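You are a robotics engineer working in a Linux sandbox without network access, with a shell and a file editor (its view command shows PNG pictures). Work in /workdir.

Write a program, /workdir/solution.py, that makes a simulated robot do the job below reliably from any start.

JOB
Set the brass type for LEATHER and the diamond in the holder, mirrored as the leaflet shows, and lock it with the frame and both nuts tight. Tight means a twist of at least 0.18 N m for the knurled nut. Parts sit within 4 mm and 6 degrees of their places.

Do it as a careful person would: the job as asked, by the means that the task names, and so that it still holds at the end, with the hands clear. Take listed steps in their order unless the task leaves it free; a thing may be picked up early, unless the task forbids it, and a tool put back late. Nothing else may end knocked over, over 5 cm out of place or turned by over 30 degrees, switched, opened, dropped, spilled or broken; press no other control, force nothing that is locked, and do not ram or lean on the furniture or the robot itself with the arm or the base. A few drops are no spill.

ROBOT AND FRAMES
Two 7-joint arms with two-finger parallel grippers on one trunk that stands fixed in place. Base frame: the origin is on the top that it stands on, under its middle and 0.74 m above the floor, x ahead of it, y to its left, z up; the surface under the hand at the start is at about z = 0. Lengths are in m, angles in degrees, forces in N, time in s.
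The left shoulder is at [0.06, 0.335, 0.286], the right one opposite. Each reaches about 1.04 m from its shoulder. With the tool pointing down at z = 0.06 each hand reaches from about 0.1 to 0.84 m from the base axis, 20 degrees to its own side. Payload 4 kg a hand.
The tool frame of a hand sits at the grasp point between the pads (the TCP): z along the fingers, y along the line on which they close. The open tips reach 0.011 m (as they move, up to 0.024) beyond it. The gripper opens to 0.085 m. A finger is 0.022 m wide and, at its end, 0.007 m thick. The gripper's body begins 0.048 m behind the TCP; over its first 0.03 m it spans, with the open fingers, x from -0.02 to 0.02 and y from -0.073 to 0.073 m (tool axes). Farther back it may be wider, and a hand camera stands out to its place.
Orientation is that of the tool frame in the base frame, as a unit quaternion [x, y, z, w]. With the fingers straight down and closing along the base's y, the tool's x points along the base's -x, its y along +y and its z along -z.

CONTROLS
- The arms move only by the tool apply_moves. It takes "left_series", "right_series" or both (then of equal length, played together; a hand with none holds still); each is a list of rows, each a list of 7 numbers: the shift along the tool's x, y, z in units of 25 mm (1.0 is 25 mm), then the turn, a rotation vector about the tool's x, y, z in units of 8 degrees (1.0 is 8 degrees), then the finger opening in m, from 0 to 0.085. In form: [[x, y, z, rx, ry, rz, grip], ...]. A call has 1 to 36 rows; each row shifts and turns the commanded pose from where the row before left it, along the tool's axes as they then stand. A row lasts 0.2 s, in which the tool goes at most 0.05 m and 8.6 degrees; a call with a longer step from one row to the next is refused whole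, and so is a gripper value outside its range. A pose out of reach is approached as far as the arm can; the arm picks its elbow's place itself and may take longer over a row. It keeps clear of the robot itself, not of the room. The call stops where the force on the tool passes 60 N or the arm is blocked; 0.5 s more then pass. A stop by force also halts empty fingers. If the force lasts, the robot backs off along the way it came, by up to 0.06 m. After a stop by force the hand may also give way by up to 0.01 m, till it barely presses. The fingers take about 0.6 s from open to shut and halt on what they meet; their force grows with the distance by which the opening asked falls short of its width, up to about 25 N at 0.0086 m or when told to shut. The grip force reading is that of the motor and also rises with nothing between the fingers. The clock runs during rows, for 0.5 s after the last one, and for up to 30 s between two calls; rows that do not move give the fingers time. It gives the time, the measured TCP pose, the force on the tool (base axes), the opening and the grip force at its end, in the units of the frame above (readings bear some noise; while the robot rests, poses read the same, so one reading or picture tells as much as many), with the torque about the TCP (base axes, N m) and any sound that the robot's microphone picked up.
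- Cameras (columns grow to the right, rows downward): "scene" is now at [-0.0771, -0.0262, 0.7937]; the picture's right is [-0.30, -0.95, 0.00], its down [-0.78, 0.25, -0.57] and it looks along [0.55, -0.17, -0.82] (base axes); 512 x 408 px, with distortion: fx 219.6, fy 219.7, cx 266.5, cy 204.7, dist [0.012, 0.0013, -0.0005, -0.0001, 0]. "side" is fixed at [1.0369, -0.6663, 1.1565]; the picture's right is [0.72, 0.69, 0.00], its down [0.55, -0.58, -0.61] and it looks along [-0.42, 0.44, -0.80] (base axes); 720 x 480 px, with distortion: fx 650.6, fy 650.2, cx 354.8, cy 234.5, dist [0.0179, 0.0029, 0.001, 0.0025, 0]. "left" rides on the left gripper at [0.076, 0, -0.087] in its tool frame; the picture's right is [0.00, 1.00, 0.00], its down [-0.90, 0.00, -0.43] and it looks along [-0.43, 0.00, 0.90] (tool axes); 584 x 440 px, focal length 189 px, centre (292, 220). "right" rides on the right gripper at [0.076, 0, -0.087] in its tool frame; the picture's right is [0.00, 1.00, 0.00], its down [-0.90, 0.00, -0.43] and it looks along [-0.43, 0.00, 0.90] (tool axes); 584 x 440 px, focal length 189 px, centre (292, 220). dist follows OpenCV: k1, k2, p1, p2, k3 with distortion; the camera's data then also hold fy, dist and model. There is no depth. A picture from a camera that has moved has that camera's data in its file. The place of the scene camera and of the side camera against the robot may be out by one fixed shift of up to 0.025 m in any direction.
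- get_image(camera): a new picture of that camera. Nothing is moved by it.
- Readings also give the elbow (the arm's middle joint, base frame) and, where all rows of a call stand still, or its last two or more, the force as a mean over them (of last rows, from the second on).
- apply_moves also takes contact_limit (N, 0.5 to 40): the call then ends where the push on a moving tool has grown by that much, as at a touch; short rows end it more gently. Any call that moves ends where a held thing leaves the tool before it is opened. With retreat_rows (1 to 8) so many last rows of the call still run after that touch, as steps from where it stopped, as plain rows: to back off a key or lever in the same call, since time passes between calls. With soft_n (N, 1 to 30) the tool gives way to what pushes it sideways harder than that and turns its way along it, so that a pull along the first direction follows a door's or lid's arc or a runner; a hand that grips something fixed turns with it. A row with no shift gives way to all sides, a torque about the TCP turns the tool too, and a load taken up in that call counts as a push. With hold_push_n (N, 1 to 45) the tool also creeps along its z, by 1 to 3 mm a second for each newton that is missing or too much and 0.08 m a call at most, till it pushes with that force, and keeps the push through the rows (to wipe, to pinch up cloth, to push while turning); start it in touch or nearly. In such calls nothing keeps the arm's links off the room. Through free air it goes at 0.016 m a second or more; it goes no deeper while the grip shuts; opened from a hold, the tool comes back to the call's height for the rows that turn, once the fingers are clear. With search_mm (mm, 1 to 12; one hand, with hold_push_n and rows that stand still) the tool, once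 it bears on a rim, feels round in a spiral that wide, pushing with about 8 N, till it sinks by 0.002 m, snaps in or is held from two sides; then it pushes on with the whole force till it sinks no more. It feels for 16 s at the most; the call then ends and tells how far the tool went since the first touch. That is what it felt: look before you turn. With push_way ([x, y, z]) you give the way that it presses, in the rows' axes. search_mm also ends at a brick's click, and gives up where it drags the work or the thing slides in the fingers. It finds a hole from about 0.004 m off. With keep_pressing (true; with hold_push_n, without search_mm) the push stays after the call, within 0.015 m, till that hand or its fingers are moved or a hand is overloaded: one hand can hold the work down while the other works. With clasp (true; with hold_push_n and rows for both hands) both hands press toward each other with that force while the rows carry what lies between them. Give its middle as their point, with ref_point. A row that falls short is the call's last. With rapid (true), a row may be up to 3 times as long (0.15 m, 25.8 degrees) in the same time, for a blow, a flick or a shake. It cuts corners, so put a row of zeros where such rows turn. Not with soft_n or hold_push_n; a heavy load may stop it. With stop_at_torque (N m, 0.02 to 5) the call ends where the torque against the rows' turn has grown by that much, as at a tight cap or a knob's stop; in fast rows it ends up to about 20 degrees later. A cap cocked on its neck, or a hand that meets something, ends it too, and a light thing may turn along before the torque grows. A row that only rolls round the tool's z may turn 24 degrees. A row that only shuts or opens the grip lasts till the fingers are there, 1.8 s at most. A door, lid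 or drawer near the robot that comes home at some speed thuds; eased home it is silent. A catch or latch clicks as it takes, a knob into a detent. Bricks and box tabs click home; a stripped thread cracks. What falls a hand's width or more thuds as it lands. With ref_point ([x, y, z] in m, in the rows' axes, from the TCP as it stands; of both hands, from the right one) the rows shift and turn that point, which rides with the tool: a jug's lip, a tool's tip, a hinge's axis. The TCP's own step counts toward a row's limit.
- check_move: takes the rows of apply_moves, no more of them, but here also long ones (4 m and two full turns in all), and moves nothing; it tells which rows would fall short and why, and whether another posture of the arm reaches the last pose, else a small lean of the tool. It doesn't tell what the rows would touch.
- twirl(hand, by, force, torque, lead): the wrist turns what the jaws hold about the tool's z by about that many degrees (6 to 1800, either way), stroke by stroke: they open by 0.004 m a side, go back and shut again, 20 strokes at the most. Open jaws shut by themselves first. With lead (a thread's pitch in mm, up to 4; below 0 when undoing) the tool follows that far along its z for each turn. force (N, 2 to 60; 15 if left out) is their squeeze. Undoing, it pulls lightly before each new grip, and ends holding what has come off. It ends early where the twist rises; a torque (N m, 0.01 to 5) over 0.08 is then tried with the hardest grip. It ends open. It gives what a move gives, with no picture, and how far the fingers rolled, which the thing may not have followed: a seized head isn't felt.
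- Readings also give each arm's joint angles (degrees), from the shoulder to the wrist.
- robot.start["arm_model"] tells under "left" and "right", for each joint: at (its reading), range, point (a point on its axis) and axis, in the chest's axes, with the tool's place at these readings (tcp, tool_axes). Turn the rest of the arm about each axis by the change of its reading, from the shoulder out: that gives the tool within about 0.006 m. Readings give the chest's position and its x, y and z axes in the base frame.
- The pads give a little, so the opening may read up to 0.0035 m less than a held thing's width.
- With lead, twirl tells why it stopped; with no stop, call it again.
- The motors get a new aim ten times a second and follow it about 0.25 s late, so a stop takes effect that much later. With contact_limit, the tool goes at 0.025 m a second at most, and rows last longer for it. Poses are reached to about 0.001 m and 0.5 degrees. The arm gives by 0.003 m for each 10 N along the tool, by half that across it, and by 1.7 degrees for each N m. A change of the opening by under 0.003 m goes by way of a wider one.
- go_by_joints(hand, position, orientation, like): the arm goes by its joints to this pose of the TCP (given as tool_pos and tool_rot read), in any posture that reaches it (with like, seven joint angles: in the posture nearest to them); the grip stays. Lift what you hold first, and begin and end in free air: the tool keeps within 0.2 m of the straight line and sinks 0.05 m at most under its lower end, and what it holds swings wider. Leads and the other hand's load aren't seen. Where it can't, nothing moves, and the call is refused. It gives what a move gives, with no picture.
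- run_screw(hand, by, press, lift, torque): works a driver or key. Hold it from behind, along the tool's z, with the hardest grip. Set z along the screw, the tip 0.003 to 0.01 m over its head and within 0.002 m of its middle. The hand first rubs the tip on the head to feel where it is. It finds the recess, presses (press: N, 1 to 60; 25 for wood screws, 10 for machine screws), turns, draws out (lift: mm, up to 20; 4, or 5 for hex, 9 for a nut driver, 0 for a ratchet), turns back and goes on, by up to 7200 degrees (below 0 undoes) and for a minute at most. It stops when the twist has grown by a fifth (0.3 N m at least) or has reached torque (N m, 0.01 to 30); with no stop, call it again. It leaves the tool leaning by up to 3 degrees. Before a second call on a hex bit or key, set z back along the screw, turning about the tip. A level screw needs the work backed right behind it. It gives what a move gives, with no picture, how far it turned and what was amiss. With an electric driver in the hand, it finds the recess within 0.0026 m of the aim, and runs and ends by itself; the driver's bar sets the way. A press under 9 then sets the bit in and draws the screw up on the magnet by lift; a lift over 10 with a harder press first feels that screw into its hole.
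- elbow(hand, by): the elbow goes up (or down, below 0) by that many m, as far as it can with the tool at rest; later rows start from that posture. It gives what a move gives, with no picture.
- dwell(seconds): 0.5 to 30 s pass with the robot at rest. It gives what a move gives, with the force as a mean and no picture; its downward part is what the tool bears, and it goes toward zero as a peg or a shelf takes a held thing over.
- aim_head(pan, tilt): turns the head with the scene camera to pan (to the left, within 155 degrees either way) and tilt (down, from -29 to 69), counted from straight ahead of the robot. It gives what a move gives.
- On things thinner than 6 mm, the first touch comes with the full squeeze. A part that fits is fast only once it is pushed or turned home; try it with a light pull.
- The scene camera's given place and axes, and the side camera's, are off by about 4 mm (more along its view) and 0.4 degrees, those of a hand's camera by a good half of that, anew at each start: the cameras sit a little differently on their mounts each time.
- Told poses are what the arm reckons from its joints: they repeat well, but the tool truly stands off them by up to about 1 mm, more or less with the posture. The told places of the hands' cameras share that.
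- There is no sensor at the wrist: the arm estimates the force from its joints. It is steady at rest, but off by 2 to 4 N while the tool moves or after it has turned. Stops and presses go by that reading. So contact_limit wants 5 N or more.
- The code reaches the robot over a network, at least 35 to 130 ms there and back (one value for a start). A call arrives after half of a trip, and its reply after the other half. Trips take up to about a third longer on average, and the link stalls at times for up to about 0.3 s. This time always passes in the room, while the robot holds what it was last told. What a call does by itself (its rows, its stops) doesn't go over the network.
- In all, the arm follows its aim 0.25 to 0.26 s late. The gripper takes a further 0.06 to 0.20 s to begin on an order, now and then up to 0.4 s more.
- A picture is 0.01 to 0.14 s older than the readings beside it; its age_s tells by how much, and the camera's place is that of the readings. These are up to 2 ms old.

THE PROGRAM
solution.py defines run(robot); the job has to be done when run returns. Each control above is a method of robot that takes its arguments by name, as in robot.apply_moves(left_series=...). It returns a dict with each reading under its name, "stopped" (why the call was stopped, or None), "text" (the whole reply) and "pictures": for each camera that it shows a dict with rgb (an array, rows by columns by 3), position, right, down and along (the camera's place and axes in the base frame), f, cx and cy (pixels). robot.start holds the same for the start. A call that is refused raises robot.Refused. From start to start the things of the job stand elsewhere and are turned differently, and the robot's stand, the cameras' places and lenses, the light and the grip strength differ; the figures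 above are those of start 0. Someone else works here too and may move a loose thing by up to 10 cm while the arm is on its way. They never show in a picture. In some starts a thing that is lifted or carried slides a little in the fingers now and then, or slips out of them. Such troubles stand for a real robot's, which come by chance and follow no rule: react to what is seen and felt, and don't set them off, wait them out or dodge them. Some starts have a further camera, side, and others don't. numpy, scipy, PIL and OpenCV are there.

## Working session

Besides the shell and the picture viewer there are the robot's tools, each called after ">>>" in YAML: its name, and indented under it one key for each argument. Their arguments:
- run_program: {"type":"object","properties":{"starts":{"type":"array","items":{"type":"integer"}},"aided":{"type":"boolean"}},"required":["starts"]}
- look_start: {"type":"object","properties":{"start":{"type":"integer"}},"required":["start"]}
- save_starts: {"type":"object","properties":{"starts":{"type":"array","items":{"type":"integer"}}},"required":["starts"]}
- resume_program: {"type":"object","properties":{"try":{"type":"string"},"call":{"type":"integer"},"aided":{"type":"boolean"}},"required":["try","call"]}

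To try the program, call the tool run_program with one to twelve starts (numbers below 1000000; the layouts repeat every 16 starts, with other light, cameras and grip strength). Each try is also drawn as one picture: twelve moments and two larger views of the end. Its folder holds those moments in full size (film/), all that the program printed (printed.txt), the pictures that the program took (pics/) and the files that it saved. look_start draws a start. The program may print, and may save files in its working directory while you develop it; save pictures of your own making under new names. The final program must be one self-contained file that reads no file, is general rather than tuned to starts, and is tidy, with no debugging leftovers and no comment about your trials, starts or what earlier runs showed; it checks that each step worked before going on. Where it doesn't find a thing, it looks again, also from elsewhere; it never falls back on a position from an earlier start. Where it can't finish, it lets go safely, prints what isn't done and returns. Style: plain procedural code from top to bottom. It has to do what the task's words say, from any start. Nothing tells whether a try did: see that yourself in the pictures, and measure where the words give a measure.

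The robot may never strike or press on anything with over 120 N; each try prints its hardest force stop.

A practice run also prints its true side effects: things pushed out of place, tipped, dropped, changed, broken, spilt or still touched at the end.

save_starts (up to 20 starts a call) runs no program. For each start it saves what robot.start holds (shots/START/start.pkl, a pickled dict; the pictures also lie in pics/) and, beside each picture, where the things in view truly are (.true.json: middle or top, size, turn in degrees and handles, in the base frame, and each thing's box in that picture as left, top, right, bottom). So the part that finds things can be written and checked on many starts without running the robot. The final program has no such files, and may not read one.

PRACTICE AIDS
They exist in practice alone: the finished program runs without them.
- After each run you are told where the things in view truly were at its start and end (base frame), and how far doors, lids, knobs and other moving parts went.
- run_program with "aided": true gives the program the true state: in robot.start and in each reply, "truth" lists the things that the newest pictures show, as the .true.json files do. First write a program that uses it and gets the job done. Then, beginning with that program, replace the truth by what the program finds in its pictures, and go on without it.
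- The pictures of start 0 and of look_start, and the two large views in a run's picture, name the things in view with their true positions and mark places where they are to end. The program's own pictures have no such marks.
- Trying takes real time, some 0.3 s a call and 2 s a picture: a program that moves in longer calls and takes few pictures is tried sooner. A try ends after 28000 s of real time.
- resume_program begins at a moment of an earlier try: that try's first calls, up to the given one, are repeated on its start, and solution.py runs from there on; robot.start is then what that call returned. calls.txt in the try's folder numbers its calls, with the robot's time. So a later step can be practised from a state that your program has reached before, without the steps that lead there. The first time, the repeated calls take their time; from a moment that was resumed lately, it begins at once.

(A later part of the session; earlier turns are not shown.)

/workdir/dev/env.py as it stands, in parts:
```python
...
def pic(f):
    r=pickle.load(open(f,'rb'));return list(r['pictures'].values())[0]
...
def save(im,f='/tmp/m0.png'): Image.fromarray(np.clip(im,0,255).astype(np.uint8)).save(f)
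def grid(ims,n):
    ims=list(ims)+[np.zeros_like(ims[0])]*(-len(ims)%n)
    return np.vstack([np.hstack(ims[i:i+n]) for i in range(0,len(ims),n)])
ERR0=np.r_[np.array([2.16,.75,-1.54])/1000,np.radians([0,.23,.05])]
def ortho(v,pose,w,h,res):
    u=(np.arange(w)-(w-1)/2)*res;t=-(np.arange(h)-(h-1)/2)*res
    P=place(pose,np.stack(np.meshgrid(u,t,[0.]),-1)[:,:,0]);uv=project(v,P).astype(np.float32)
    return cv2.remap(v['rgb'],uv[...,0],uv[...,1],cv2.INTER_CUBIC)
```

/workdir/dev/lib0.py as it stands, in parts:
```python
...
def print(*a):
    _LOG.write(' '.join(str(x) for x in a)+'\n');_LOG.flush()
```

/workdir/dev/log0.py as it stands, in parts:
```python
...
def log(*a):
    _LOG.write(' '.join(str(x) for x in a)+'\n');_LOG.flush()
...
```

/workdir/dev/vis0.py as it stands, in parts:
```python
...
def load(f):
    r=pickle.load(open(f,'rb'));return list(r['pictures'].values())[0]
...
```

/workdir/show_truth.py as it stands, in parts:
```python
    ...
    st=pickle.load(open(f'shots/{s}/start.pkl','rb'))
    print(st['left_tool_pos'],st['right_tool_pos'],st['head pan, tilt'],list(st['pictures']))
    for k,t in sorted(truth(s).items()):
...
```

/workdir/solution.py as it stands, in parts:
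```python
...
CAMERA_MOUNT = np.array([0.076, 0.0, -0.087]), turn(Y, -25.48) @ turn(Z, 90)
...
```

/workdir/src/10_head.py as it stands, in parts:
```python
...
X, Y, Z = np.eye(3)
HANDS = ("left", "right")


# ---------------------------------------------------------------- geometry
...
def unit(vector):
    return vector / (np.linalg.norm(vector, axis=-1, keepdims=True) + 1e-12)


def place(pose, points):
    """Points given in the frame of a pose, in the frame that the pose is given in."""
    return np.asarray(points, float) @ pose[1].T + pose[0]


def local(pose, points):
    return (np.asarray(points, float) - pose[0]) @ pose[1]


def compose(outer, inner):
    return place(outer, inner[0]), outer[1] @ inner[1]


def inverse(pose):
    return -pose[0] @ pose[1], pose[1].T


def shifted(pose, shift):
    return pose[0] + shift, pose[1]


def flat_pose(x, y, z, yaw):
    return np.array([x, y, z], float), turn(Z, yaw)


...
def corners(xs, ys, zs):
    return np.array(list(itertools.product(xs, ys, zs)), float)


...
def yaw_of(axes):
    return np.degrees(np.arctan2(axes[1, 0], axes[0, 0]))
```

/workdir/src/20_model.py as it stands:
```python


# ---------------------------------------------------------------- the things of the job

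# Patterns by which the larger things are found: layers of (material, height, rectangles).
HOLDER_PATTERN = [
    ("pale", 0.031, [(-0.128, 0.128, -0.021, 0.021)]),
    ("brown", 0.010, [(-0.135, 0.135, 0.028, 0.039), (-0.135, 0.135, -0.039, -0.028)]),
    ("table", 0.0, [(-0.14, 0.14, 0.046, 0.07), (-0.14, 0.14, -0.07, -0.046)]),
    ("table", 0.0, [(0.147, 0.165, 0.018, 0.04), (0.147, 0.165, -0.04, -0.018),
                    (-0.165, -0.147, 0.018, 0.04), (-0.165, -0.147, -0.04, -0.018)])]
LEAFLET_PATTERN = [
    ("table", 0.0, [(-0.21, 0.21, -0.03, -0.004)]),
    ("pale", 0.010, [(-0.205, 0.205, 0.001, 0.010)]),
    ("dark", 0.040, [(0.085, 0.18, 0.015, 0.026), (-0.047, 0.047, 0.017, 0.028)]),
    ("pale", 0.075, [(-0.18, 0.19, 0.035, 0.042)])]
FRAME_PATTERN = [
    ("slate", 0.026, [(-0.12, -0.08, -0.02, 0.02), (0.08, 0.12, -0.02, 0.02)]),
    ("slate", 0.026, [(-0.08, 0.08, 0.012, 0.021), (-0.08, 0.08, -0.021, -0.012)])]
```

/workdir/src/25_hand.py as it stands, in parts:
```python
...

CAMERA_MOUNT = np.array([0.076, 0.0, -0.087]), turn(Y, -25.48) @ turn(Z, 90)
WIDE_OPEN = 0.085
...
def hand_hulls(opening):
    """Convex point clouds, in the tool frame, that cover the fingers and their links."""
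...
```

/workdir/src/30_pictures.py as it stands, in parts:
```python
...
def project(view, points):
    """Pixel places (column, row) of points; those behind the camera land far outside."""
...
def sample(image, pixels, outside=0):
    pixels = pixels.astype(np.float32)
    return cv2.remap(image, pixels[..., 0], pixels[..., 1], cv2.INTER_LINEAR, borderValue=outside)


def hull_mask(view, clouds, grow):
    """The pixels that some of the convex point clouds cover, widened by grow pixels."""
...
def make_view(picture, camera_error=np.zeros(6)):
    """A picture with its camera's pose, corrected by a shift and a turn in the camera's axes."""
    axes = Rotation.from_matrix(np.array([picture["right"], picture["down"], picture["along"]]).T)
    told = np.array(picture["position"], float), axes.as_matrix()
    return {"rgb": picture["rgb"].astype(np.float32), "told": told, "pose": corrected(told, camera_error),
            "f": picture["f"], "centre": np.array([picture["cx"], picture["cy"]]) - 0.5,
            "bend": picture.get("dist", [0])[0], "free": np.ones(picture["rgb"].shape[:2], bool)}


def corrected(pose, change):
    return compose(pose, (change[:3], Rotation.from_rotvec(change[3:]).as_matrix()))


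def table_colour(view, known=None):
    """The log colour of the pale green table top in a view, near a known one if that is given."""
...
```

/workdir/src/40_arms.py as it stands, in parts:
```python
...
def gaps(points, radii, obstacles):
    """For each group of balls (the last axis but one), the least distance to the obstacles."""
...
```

View /tmp/m0.png

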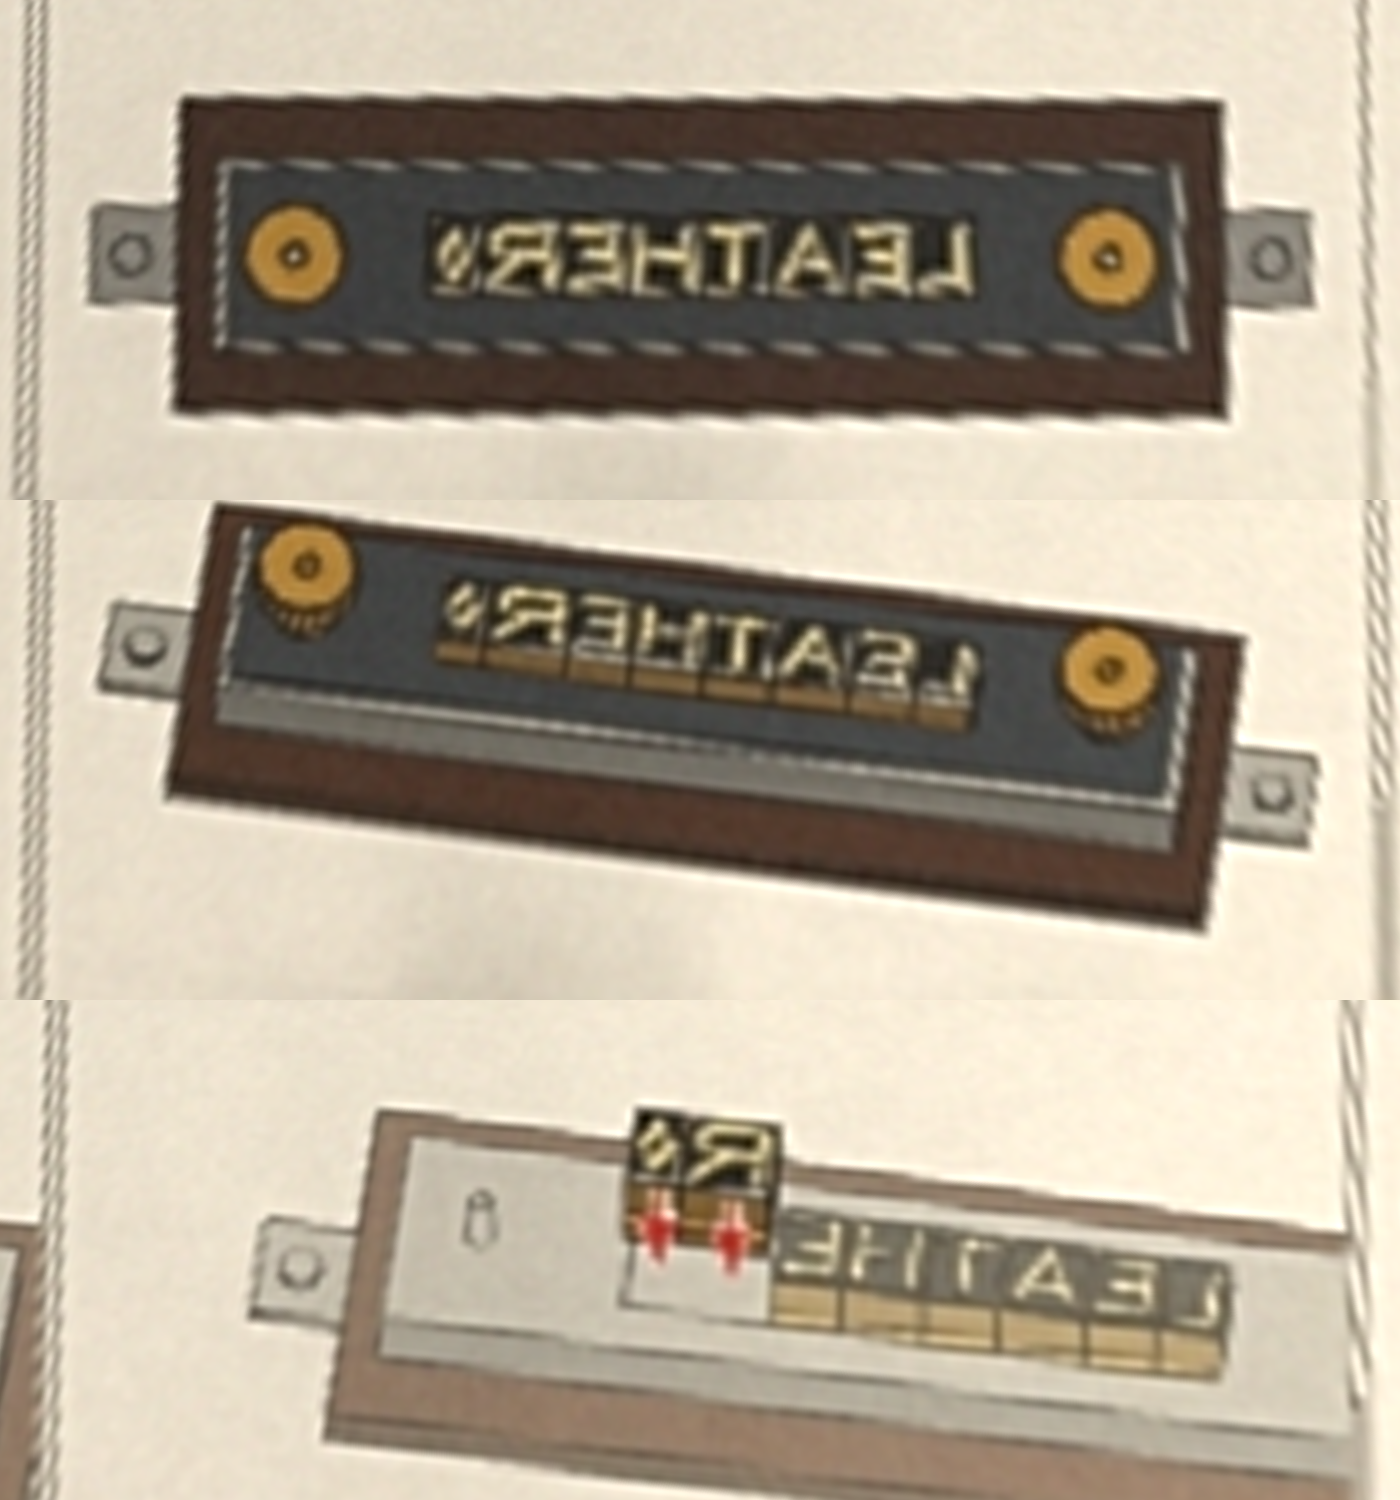

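```bash
cd /workdir/dev; cat > t1.py <<'E'
from env import *
hp=flat_pose(0.5059,-0.0421,0,-0.24)
ims=[]
def gridlines(im,res,step=0.01):
    h,w=im.shape[:2];n=round(step/res)
    im[h//2%n::n,::4]=(255,0,0);im[::4,w//2%n::n]=(255,0,0);im[:,w//2]=(0,255,255);im[h//2]=(0,255,255);return im
for f,z in(('005_start0/h2',0.031),('005_start0/h6',0.031),('005_start0/h2',0.010)):
    v=make_view(pic(f'../runs/{f}.pkl'),ERR0)
    ims.append(gridlines(ortho(v,shifted(hp,z*Z),1400,400,2.5e-4),2.5e-4))
v=make_view(pic(f'../runs/005_start0/f0.pkl'),ERR0)
ims.append(gridlines(ortho(v,flat_pose(0.806,-0.092,0.026,98),1400,400,2.5e-4)*1.5,2.5e-4))
save(np.vstack(ims))
E
python3 t1.py
```

```text
(no output)
```

View /tmp/m0.png

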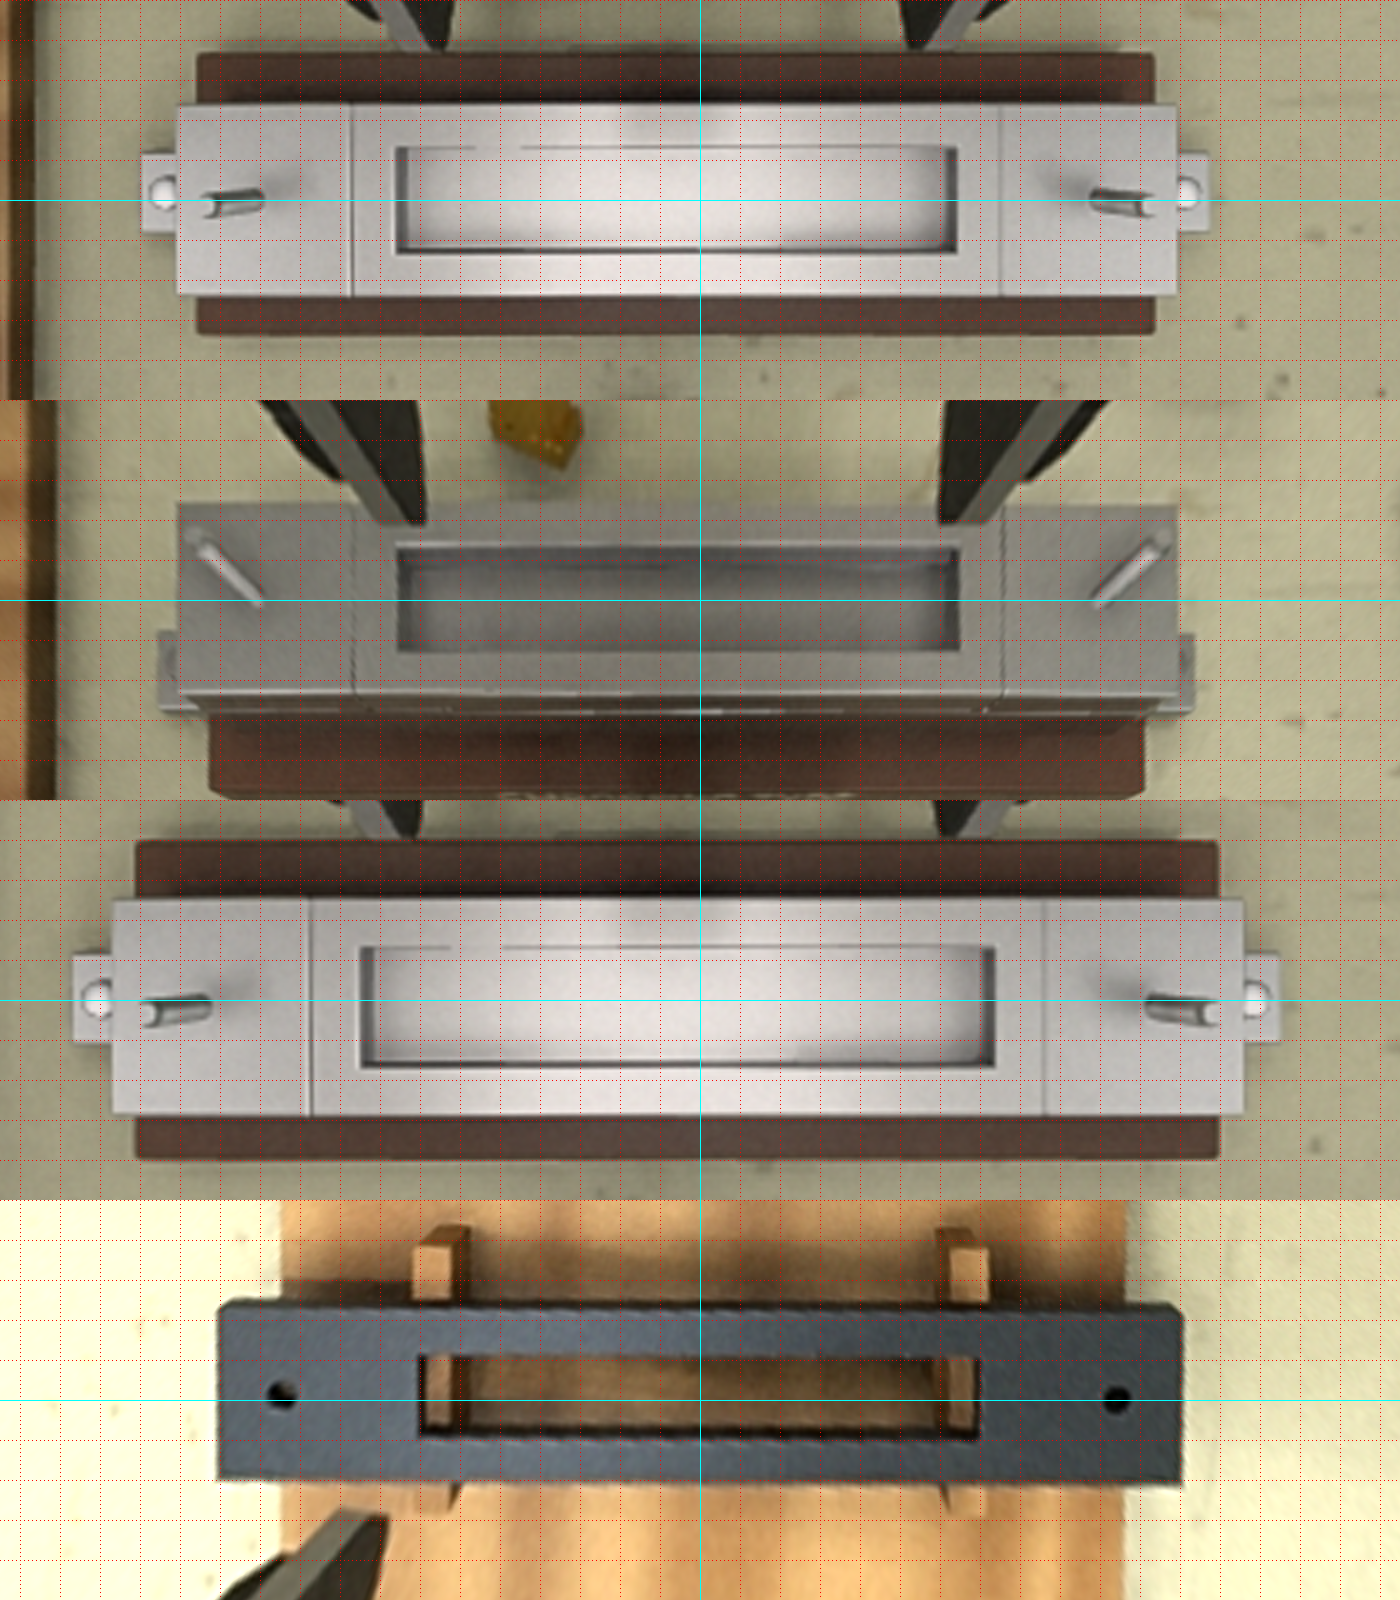

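```bash
cd /workdir
cat > src/50_edges.py <<'E'


# ---------------------------------------------------------------- fitting the holder and the frame by their edges

ON_THE_LEVEL, ANY_WAY = (0, 1, 5), (0, 1, 2, 3, 4, 5)


def changed(pose, freedoms, values):
    """A pose shifted (mm) and turned (degrees) in those of its own six freedoms that are named."""
    change = np.zeros(6)
    change[list(freedoms)] = values
    return corrected(pose, change * np.repeat([0.001, np.pi / 180], 3))


def edge_pixels(view, pose, edges):
    """Where a model's edge points fall, the direction across each edge, and which of them are plain to see."""
    points, facing, drop = place(pose, edges[:, :3]), edges[:, 3:6] @ pose[1].T, edges[:, 6:]
    pixels = project(view, points)
    along = unit(project(view, points + 1e-4 * np.cross(pose[1][:, 2], facing)) - pixels)
    across = along[:, ::-1] * [1, -1]
    wall = np.abs(((project(view, points - drop * pose[1][:, 2]) - pixels) * across).sum(1))
    wall_shows = ((view["pose"][0] - points) * facing).sum(1) > 0
    clear = sample(view["free"].astype(np.float32), pixels[None] + np.multiply.outer([-4, 0, 4], across)).min(0) > 0.99
    return pixels, across, clear & (~wall_shows | (wall > 3))


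def search_edges(view, pose, edges, reach):
    """The level pose, within reach mm of a guess, at which the model's edges meet the most contrast."""
    grey = cv2.GaussianBlur(np.log(view["rgb"].mean(2) + 30), (0, 0), 1.0)
    slope = np.dstack(np.gradient(grey)[::-1]) * view["free"][..., None]
    ticks = np.arange(-reach, reach + 0.1, 0.7) / 1000
    shifts = corners(ticks, ticks, [0]) @ pose[1].T
    best = (-1, pose)
    for yaw in np.arange(-reach, reach + 0.1, 1.2) / 3:
        turned = changed(pose, [5], yaw)
        across = edge_pixels(view, turned, edges)[1]
        contrast = sample(slope, project(view, place(turned, edges[:, :3]) + shifts[:, None]), (0, 0))
        score = np.sqrt(np.minimum(np.abs((contrast * across).sum(2)), 0.12)).sum(1)
        best = max(best, (score.max(), shifted(turned, shifts[score.argmax()])), key=lambda pair: pair[0])
    return best[1]


def measure_edges(view, pose, edges, reach):
    """The model's edge points that show within reach pixels: (points, where they show, direction across)."""
    pixels, across, clear = edge_pixels(view, pose, edges)
    steps = np.arange(-reach - 0.75, reach + 0.76, 0.25)
    line = pixels[:, None] + steps[:, None] * across[:, None]
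    smooth = cv2.GaussianBlur(view["rgb"], (0, 0), 0.6)
    profile = sum(sample(smooth, line + side * across[:, None, ::-1] * [1, -1]) for side in (-1.5, -0.5, 0.5, 1.5)) / 4
    contrast = np.linalg.norm(profile[:, 4:] - profile[:, :-4], axis=2)
    peak = contrast.argmax(1)
    weights = np.maximum(contrast - 0.6 * contrast.max(1, keepdims=True), 0)
    weights *= np.abs(np.arange(contrast.shape[1]) - peak[:, None]) <= 4
    offset = weights @ steps[2:-2] / (weights.sum(1) + 1e-9)
    found = clear & (contrast.max(1) > 8) & (peak > 0) & (peak < contrast.shape[1] - 1)
    return edges[found, :3], (pixels + offset[:, None] * across)[found], across[found], clear.sum()


def edge_errors(view, pose, measured):
    return ((project(view, place(pose, measured[0])) - measured[1]) * measured[2]).sum(1)


def fit_edges(views, pose, edges, freedoms, reaches=(3, 2, 1.5)):
    """The pose that lays a model's edges on those in the views, and the share of them that agree."""
    for reach in reaches:
        measured = [measure_edges(view, pose, edges, reach) for view in views]

        def errors(values):
            moved = changed(pose, freedoms, values)
            return np.concatenate([edge_errors(view, moved, each) for view, each in zip(views, measured)] + [0.03 * values])

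        fit = least_squares(errors, np.zeros(len(freedoms)), loss="cauchy", f_scale=reach / 5)
        pose = changed(pose, freedoms, fit.x)
    return pose, (np.abs(fit.fun[:-len(freedoms)]) < 0.6).sum() / max(sum(each[3] for each in measured), 30)


def fit_camera(views, holder):
    """The holder's pose and the error of the hand camera's mount, from several views of the holder."""
    guesses = [search_edges(view, holder, HOLDER_EDGES, 8) for view in views]
    guesses = [fit_edges([view], guess, HOLDER_EDGES, (0, 1, 2, 5))[0] for view, guess in zip(views, guesses)]
    for reach in (2, 2, 1.5):
        measured = [measure_edges(view, guess, HOLDER_EDGES, reach) for view, guess in zip(views, guesses)]

        def errors(values):
            moved = changed(holder, ON_THE_LEVEL, values[:3])
            cameras = [dict(view, pose=changed(view["told"], ANY_WAY, values[3:])) for view in views]
            return np.concatenate([edge_errors(camera, moved, each) for camera, each in zip(cameras, measured)]
                                  + [values[3:] * np.repeat([0.1, 1.0], 3)])

        fit = least_squares(errors, np.zeros(9), loss="soft_l1", f_scale=0.3)
        for view in views:
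            view["pose"] = changed(view["told"], ANY_WAY, fit.x[3:])
        guesses = [changed(holder, ON_THE_LEVEL, fit.x[:3])] * len(views)
    return guesses[0], fit.x[3:], (np.abs(fit.fun) < 0.7).sum() / max(sum(each[3] for each in measured), 100)
E
python3 - <<'E'
s=open('/workdir/src/20_model.py').read()
s=s.replace('''# Patterns by which''','''def rim(half_length, half_width, height, wall, side=1):
    """Points on the upper edge of a block (side 1) or of a recess (side -1): place, way the wall faces, its height."""
    along = np.linspace(-half_length + 0.004, half_length - 0.004, int(half_length / 0.004))
    across = np.linspace(-half_width + 0.003, half_width - 0.003, 7)
    return np.array([(x, sign * half_width, height, 0, sign * side, 0, wall) for sign in (1, -1) for x in along]
                    + [(sign * half_length, y, height, sign * side, 0, 0, wall) for sign in (1, -1) for y in across])


HOLDER_EDGES = np.vstack([rim(0.125, 0.024, 0.031, 0.007), rim(0.0705, 0.0131, 0.031, 0.007, -1),
                          rim(0.135, 0.040, 0.010, 0.010)[:-14]])
FRAME_EDGES = np.vstack([rim(0.122, 0.022, 0.0025, 0.005), rim(0.0708, 0.0107, 0.0025, 0.005, -1)])

# Patterns by which''')
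s=s.replace("(-0.128, 0.128, -0.021, 0.021)","(-0.122, 0.122, -0.021, 0.021)").replace("-0.135, 0.135, 0.028","-0.13, 0.13, 0.028").replace("-0.135, 0.135, -0.039","-0.13, 0.13, -0.039").replace("0.147","0.141").replace("0.165","0.16")
s=s.replace("of the job\n\ndef rim","of the job\n\ndef rim")
open('/workdir/src/20_model.py','w').write(s)
s=open('/workdir/src/30_pictures.py').read()
s=s.replace('''def corrected(pose, change):
    return compose(pose, (change[:3], Rotation.from_rotvec(change[3:]).as_matrix()))


''','')
s=s.replace('corrected(told, camera_error)','changed(told, ANY_WAY, camera_error)').replace("corrected by a shift and a turn in the camera's axes","corrected for the error of its mount")
open('/workdir/src/30_pictures.py','w').write(s)
s=open('/workdir/src/50_edges.py').read()
a=s.index("ON_THE_LEVEL, ANY_WAY =");b=s.index("def edge_pixels")
s=s[:a]+s[b:]
open('/workdir/src/50_edges.py','w').write(s)
s=open('/workdir/src/10_head.py').read()
s=s.replace('''HANDS = ("left", "right")
''','''HANDS = ("left", "right")
ON_THE_LEVEL, ANY_WAY = (0, 1, 5), (0, 1, 2, 3, 4, 5)
''')
s=s.replace('''def flat_pose''','''def changed(pose, freedoms, values):
    """A pose shifted (mm) and turned (degrees) in those of its own six freedoms that are named."""
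    change = np.zeros(6)
    change[list(freedoms)] = values
    return compose(pose, (change[:3] / 1000, Rotation.from_rotvec(change[3:], degrees=True).as_matrix()))


def flat_pose''')
open('/workdir/src/10_head.py','w').write(s)
E
cd dev; python3 - <<'E'
s=open('env.py').read()
s=s.replace("ERR0=np.r_[np.array([2.16,.75,-1.54])/1000,np.radians([0,.23,.05])]","ERR0=np.array([2.16,.75,-1.54,0,.23,.05])")
s+='''
def hview(f,err=np.zeros(6),w=0.085):
    r=pickle.load(open(f,'rb'));k,p=list(r['pictures'].items())[0];v=make_view(p,err)
    if 'reading' in r: w=r['reading'][k+'_width'];v['reading']=r['reading']
    v['tool']=compose(v['told'],inverse(CAMERA_MOUNT))
    v['free']=~hull_mask(v,[place(v['tool'],c) for c in hand_hulls(w)],6 if not np.any(err) else 2)
    v['table']=table_colour(v,table_colour(v));return v
def dots(v,pix,k=2,im=None,col=(255,0,0)):
    if im is None: im=cv2.resize(v['rgb'],None,fx=k,fy=k,interpolation=cv2.INTER_CUBIC)
    for u,w in (np.asarray(pix).reshape(-1,2)+.5)*k:
        if 0<=u<im.shape[1] and 0<=w<im.shape[0]: im[int(w),int(u)]=col
    return im
'''
open('env.py','w').write(s)
E
cat > t2.py <<'E'
from env import *
V=[hview(f'../runs/007_start0/d{k}.pkl') for k in range(7)]+[hview(f'../runs/005_start0/h{k}.pkl') for k in (1,2,3,4,6)]
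t=time.time()
for sub in (V,V[:7],V[7:],V[0:7:2]):
    for v in V: v['pose']=v['told']
    h,e,q=fit_camera(sub,flat_pose(0.503,-0.042,0,0));print(h[0]*1000,yaw_of(h[1]),e,q,time.time()-t)
for v in V: v['pose']=v['told']
h,e,q=fit_camera(V,flat_pose(0.503,-0.042,0,0))
for v in V:
    p,q=fit_edges([v],h,HOLDER_EDGES,ON_THE_LEVEL);print(local(h,p[0])*1000,round(yaw_of(p[1])-yaw_of(h[1]),2),round(q,2))
# shape
x0=np.array([125,24,31,70.5,13.1,135,40,10.])
def model(x):
    x=x/1000;return np.vstack([rim(x[0],x[1],x[2],.007),rim(x[3],x[4],x[2],.007,-1),rim(x[5],x[6],x[7],.01)[:-14]])
E0=model(x0);M=[]
for v in V:
    m=measure_edges(v,h,E0,2);idx=[np.where((E0[:,:3]==p).all(1))[0][0] for p in m[0]];M.append((idx,m))
def res(x):
    E=model(x[:8]);hh=changed(h,ON_THE_LEVEL,x[8:11])
    return np.concatenate([edge_errors(dict(v,pose=changed(v['told'],ANY_WAY,x[11:])),hh,(E[i,:3],m[1],m[2])) for v,(i,m) in zip(V,M)])
r=least_squares(res,np.r_[x0,0,0,0,e],loss='cauchy',f_scale=.3);print(r.x,np.median(np.abs(r.fun)))
save(grid([dots(v,m[1])[:600,200:1000] for v,(i,m) in list(zip(V,M))[::2]],2))
for f in sorted(glob.glob('../runs/009_start0/t*.pkl')):
    v=hview(f);r=v['reading'];print(f[-10:],(v['tool'][0]-r['right_tool_pos'])*1000,local((np.array(r['right_tool_pos']),v['tool'][1]),v['told'][0])*1000,round(yaw_of(v['tool'][1])))
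E
python3 t2.py
```

```text
[500.177 -42.059   0.   ] -0.23860965645430357 [ 2.207  0.708 -1.626 -0.027  0.224  0.044] 0.9201149425287356 2.2222888469696045
[500.206 -42.086   0.   ] -0.017940218687286652 [ 2.042  0.391 -1.875 -0.147  0.332 -0.16 ] 0.958498023715415 3.75970721244812
[500.089 -42.486   0.   ] -0.23990163095107284 [ 2.484  0.247 -1.599 -0.041  0.166  0.051] 0.889958734525447 4.6974992752075195
[500.272 -42.022   0.   ] 0.055533169101782506 [ 1.894  0.521 -1.834 -0.136  0.379 -0.218] 0.9529837251356239 5.426969051361084
[-0.067 -0.051  0.   ] -0.01 0.96
[-0.129 -0.037  0.   ] -0.03 0.99
[0.426 0.086 0.   ] -0.01 0.95
[0.02  0.164 0.   ] -0.02 0.97
[0.138 0.045 0.   ] -0.04 0.92
[-0.104 -0.279  0.   ] 0.0 0.9
[0.06  0.176 0.   ] 0.03 0.91
[0.002 0.096 0.   ] -0.09 0.83
[-0.159  0.003  0.   ] 0.02 0.96
[-0.134 -0.013  0.   ] 0.03 0.88
[-0.054 -0.029  0.   ] 0.05 0.92
[0.249 0.06  0.   ] -0.08 0.73Traceback (most recent call last):
  File "/workdir/dev/t2.py", line 21, in <module>
    r=least_squares(res,np.r_[x0,0,0,0,e],loss='cauchy',f_scale=.3);print(r.x,np.median(np.abs(r.fun)))
    return func(*args, **kwargs)
    result = trf(vector_fun.fun, vector_fun.jac, x0, f0, J0, lb, ub, ftol, xtol,
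                 gtol, max_nfev, x_scale, loss_function, tr_solver,
                 tr_options.copy(), verbose, callback=callback_wrapped)
    return trf_no_bounds(
        fun, jac, x0, f0, J0, ftol, xtol, gtol, max_nfev, x_scale,
        loss_function, tr_solver, tr_options, verbose, callback=callback)
    f_new = fun(x_new)
    self._update_fun()
    ~~~~~~~~~~~~~~~~^^
    self.f = self.fun_wrapped(xp_copy(self.x))
             ~~~~~~~~~~~~~~~~^^^^^^^^^^^^^^^^^
    return np.atleast_1d(self.fun(x))
                         ~~~~~~~~^^^
    return self.f(x, *self.args, **self.kwargs)
           ~~~~~~^^^^^^^^^^^^^^^^^^^^^^^^^^^^^^
  File "/workdir/dev/t2.py", line 19, in res
    E=model(x[:8]);hh=changed(h,ON_THE_LEVEL,x[8:11])
  File "/workdir/dev/t2.py", line 14, in model
    x=x/1000;return np.vstack([rim(x[0],x[1],x[2],.007),rim(x[3],x[4],x[2],.007,-1),rim(x[5],x[6],x[7],.01)[:-14]])
                                                                                    ~~~^^^^^^^^^^^^^^^^^^^^
  File "/workdir/src/20_model.py", line 7, in rim
    along = np.linspace(-half_length + 0.004, half_length - 0.004, int(half_length / 0.004))
    raise ValueError(
        f"Number of samples, {num}, must be non-negative."
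    )
ValueError: Number of samples, -17, must be non-negative.
```

View /tmp/m0.png

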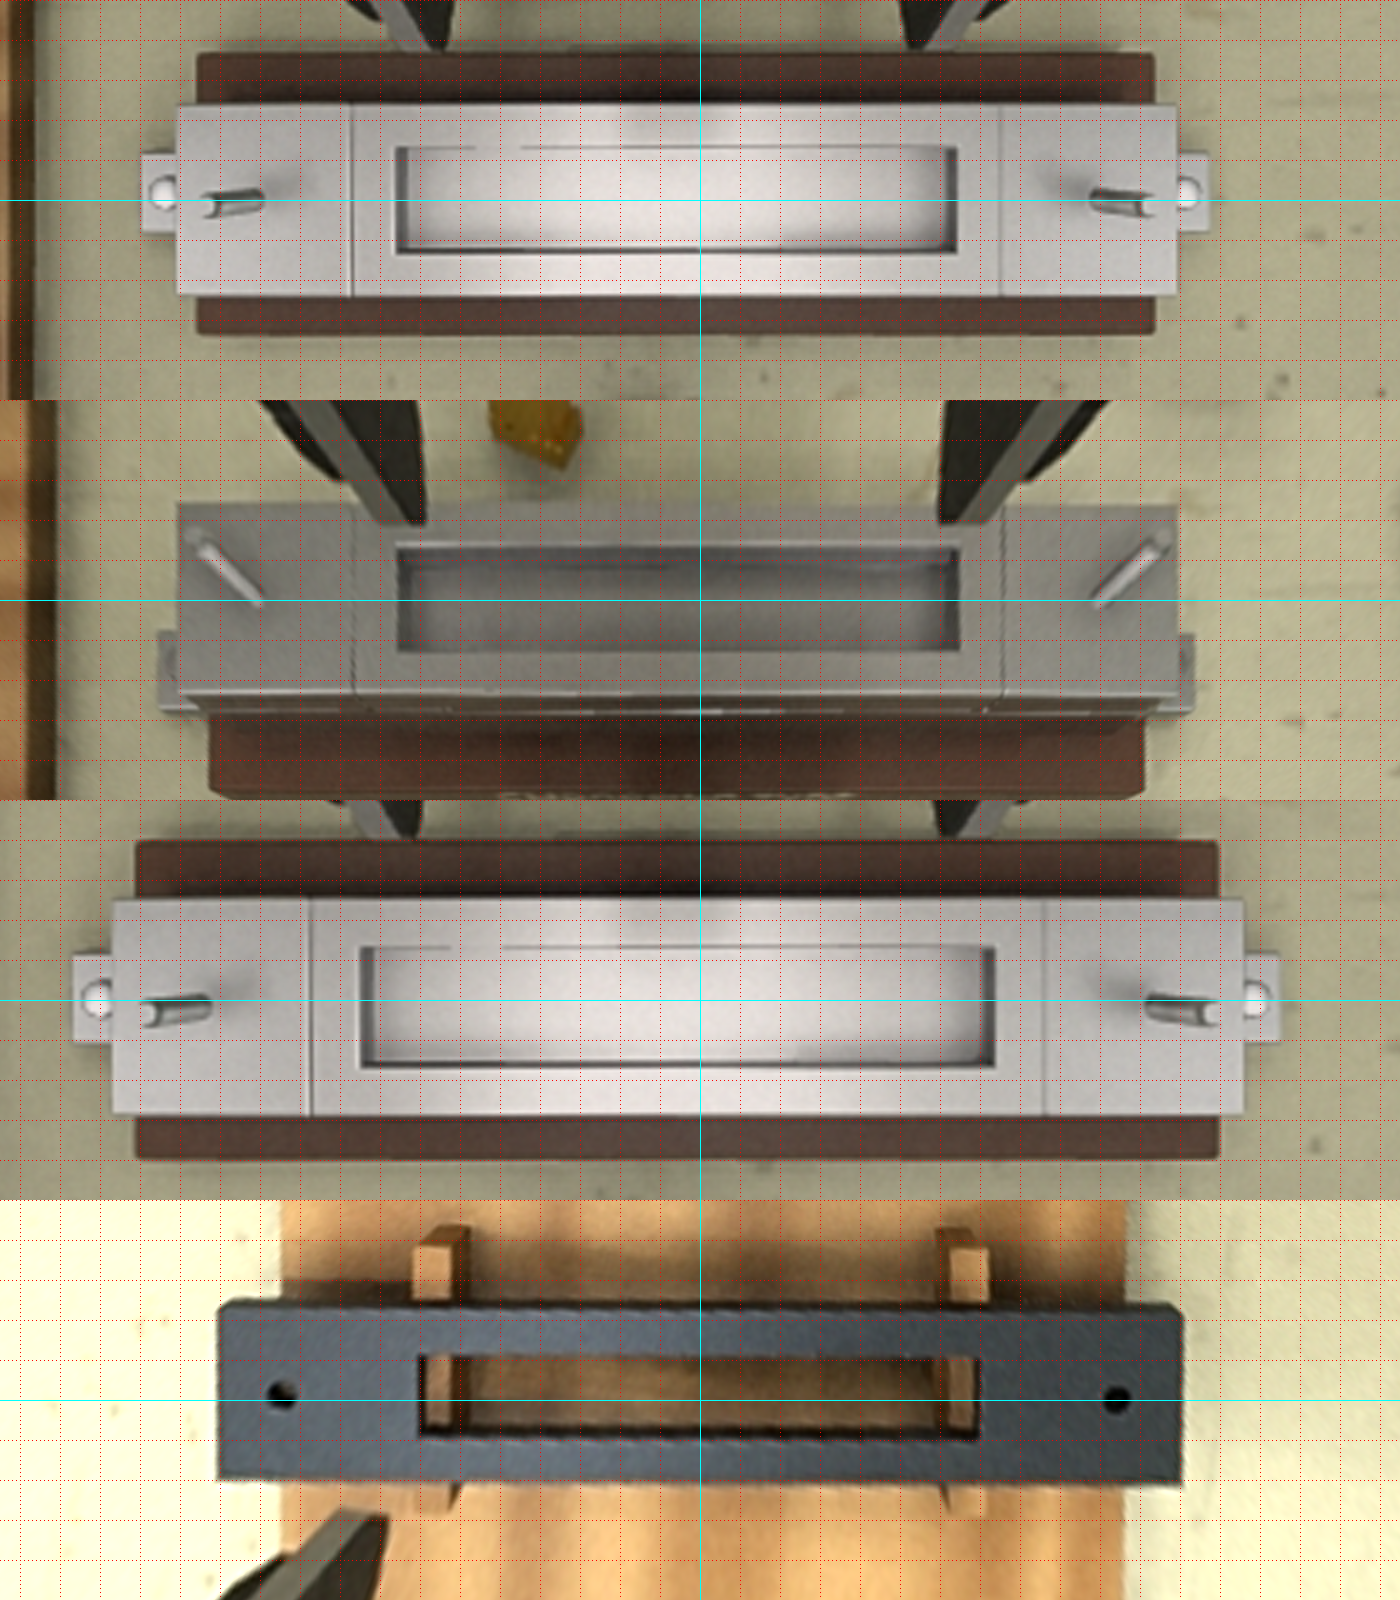

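```bash
cd /workdir/dev; python3 - <<'E'
s=open('t2.py').read()
a=s.index("for sub in");b=s.index("for v in V: v['pose']=v['told']\nh,e,q")
s=s[:a]+s[b:]
a=s.index("for v in V:\n    p,q");b=s.index("# shape");s=s[:a]+s[b:]
s=s.replace('''def model(x):
    x=x/1000;return np.vstack([rim(x[0],x[1],x[2],.007),rim(x[3],x[4],x[2],.007,-1),rim(x[5],x[6],x[7],.01)[:-14]])''','''def model(x):
    k=x/x0;a,b,c=rim(.125,.024,.031,.007),rim(.0705,.0131,.031,.007,-1),rim(.135,.04,.01,.01)[:-14]
    a[:,:3]*=k[[0,1,2]];b[:,:3]*=k[[3,4,2]];c[:,:3]*=k[[5,6,7]];return np.vstack([a,b,c])''')
open('t2.py','w').write(s)
E
python3 t2.py
```

```text
[125.026  23.904  31.133  70.275  13.468 127.633  40.134   9.738  -0.017  -0.027   0.007   2.222   0.706  -1.669  -0.025   0.226   0.039] 0.13567154081925875
top_A9.pkl [0.309 0.288 0.036] [ 75.723   0.318 -87.037] 174
top_D6.pkl [-0.151 -0.279  0.27 ] [ 75.682   0.002 -87.269] 61
top_E0.pkl [0.404 0.276 0.04 ] [ 75.742   0.416 -87.042] 156
top_E8.pkl [-0.593  0.199  0.293] [ 75.672  -0.532 -87.295] 40
top_H2.pkl [0.342 0.228 0.13 ] [ 75.689   0.268 -87.13 ] 173
top_L5.pkl [0.201 0.79  0.047] [ 75.202   0.167 -87.049] -116
top_N7.pkl [ 0.157  1.041 -0.001] [ 74.955  -0.125 -87.   ] -92
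top_R4.pkl [ 0.387  0.497 -0.613] [ 75.597   0.492 -86.393] -178
top_T1.pkl [0.578 0.463 0.067] [ 75.663   0.659 -87.069] 156
p_nut3.pkl [-0.49   0.06   0.154] [ 75.564  -0.232 -87.153] 21
touch0.pkl [-0.024  0.454  0.234] [ 75.977  -0.455 -87.233] 0
ouch20.pkl [-0.237  0.216  0.473] [ 75.76   -0.215 -87.472] 0
ouch44.pkl [-0.087  0.164  0.204] [ 75.912  -0.164 -87.204] 0
ouch70.pkl [-0.167  0.063  0.1  ] [ 75.832  -0.063 -87.099] 0
```

```bash
cd /workdir; sed -i 's/rim(0.0705, 0.0131, 0.031, 0.007, -1)/rim(0.0703, 0.0134, 0.031, 0.007, -1)/' src/20_model.py; sed -i 's/np.array(\[0.076, 0.0, -0.087\])/np.array([0.0758, 0.0, -0.0871])/' src/25_hand.py; sed -i 's/0.5059,-0.0421/0.5002,-0.0421/' dev/x0.py; cd dev; sed -i 's/^ERR0=.*/ERR0=np.array([2.21,.71,-1.65,-0.025,.225,.04])/' env.py; cat > t1.py <<'E'
from env import *
P=dict(E0=(.267,-.296,0,-114),H2=(.49,-.122,0,-7),R4=(.316,-.138,0,-178),L5=(.457,.032,0,-116),D6=(.389,.099,0,61),N7=(.174,-.074,.009,-2),E8=(.228,.167,0,-50),A9=(.164,.033,.009,-6),nut3=(.665,.058,-.001,0))
def gridlines(im,res,step=0.005):
    h,w=im.shape[:2];n=round(step/res)
    im[h//2%n::n,::5]=(255,0,0);im[::5,w//2%n::n]=(255,0,0);return im
ims=[]
for k,p in P.items():
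    v=hview(f'../runs/009_start0/top_{k}.pkl',ERR0)
    ims.append(gridlines(ortho(v,flat_pose(p[0],p[1],p[2]+0.024,p[3]),300,300,1e-4),1e-4))
v=hview(f'../runs/009_start0/touch20.pkl',ERR0);ims.append(gridlines(ortho(v,flat_pose(.472,-.179,.024,156),300,300,1e-4),1e-4))
for k in ('H2','R4','L5','A9','nut3'):
    p=P[k];v=hview(f'../runs/009_start0/obl_{k}.pkl',ERR0);c=project(v,[p[0],p[1],p[2]+.012]).astype(int)
    ims.append(cv2.resize(v['rgb'][c[1]-25:c[1]+25,c[0]-25:c[0]+25][::-1,::-1],(300,300),interpolation=cv2.INTER_CUBIC))
save(grid(ims,5))
E
python3 t1.py
```

```text
(no output)
```

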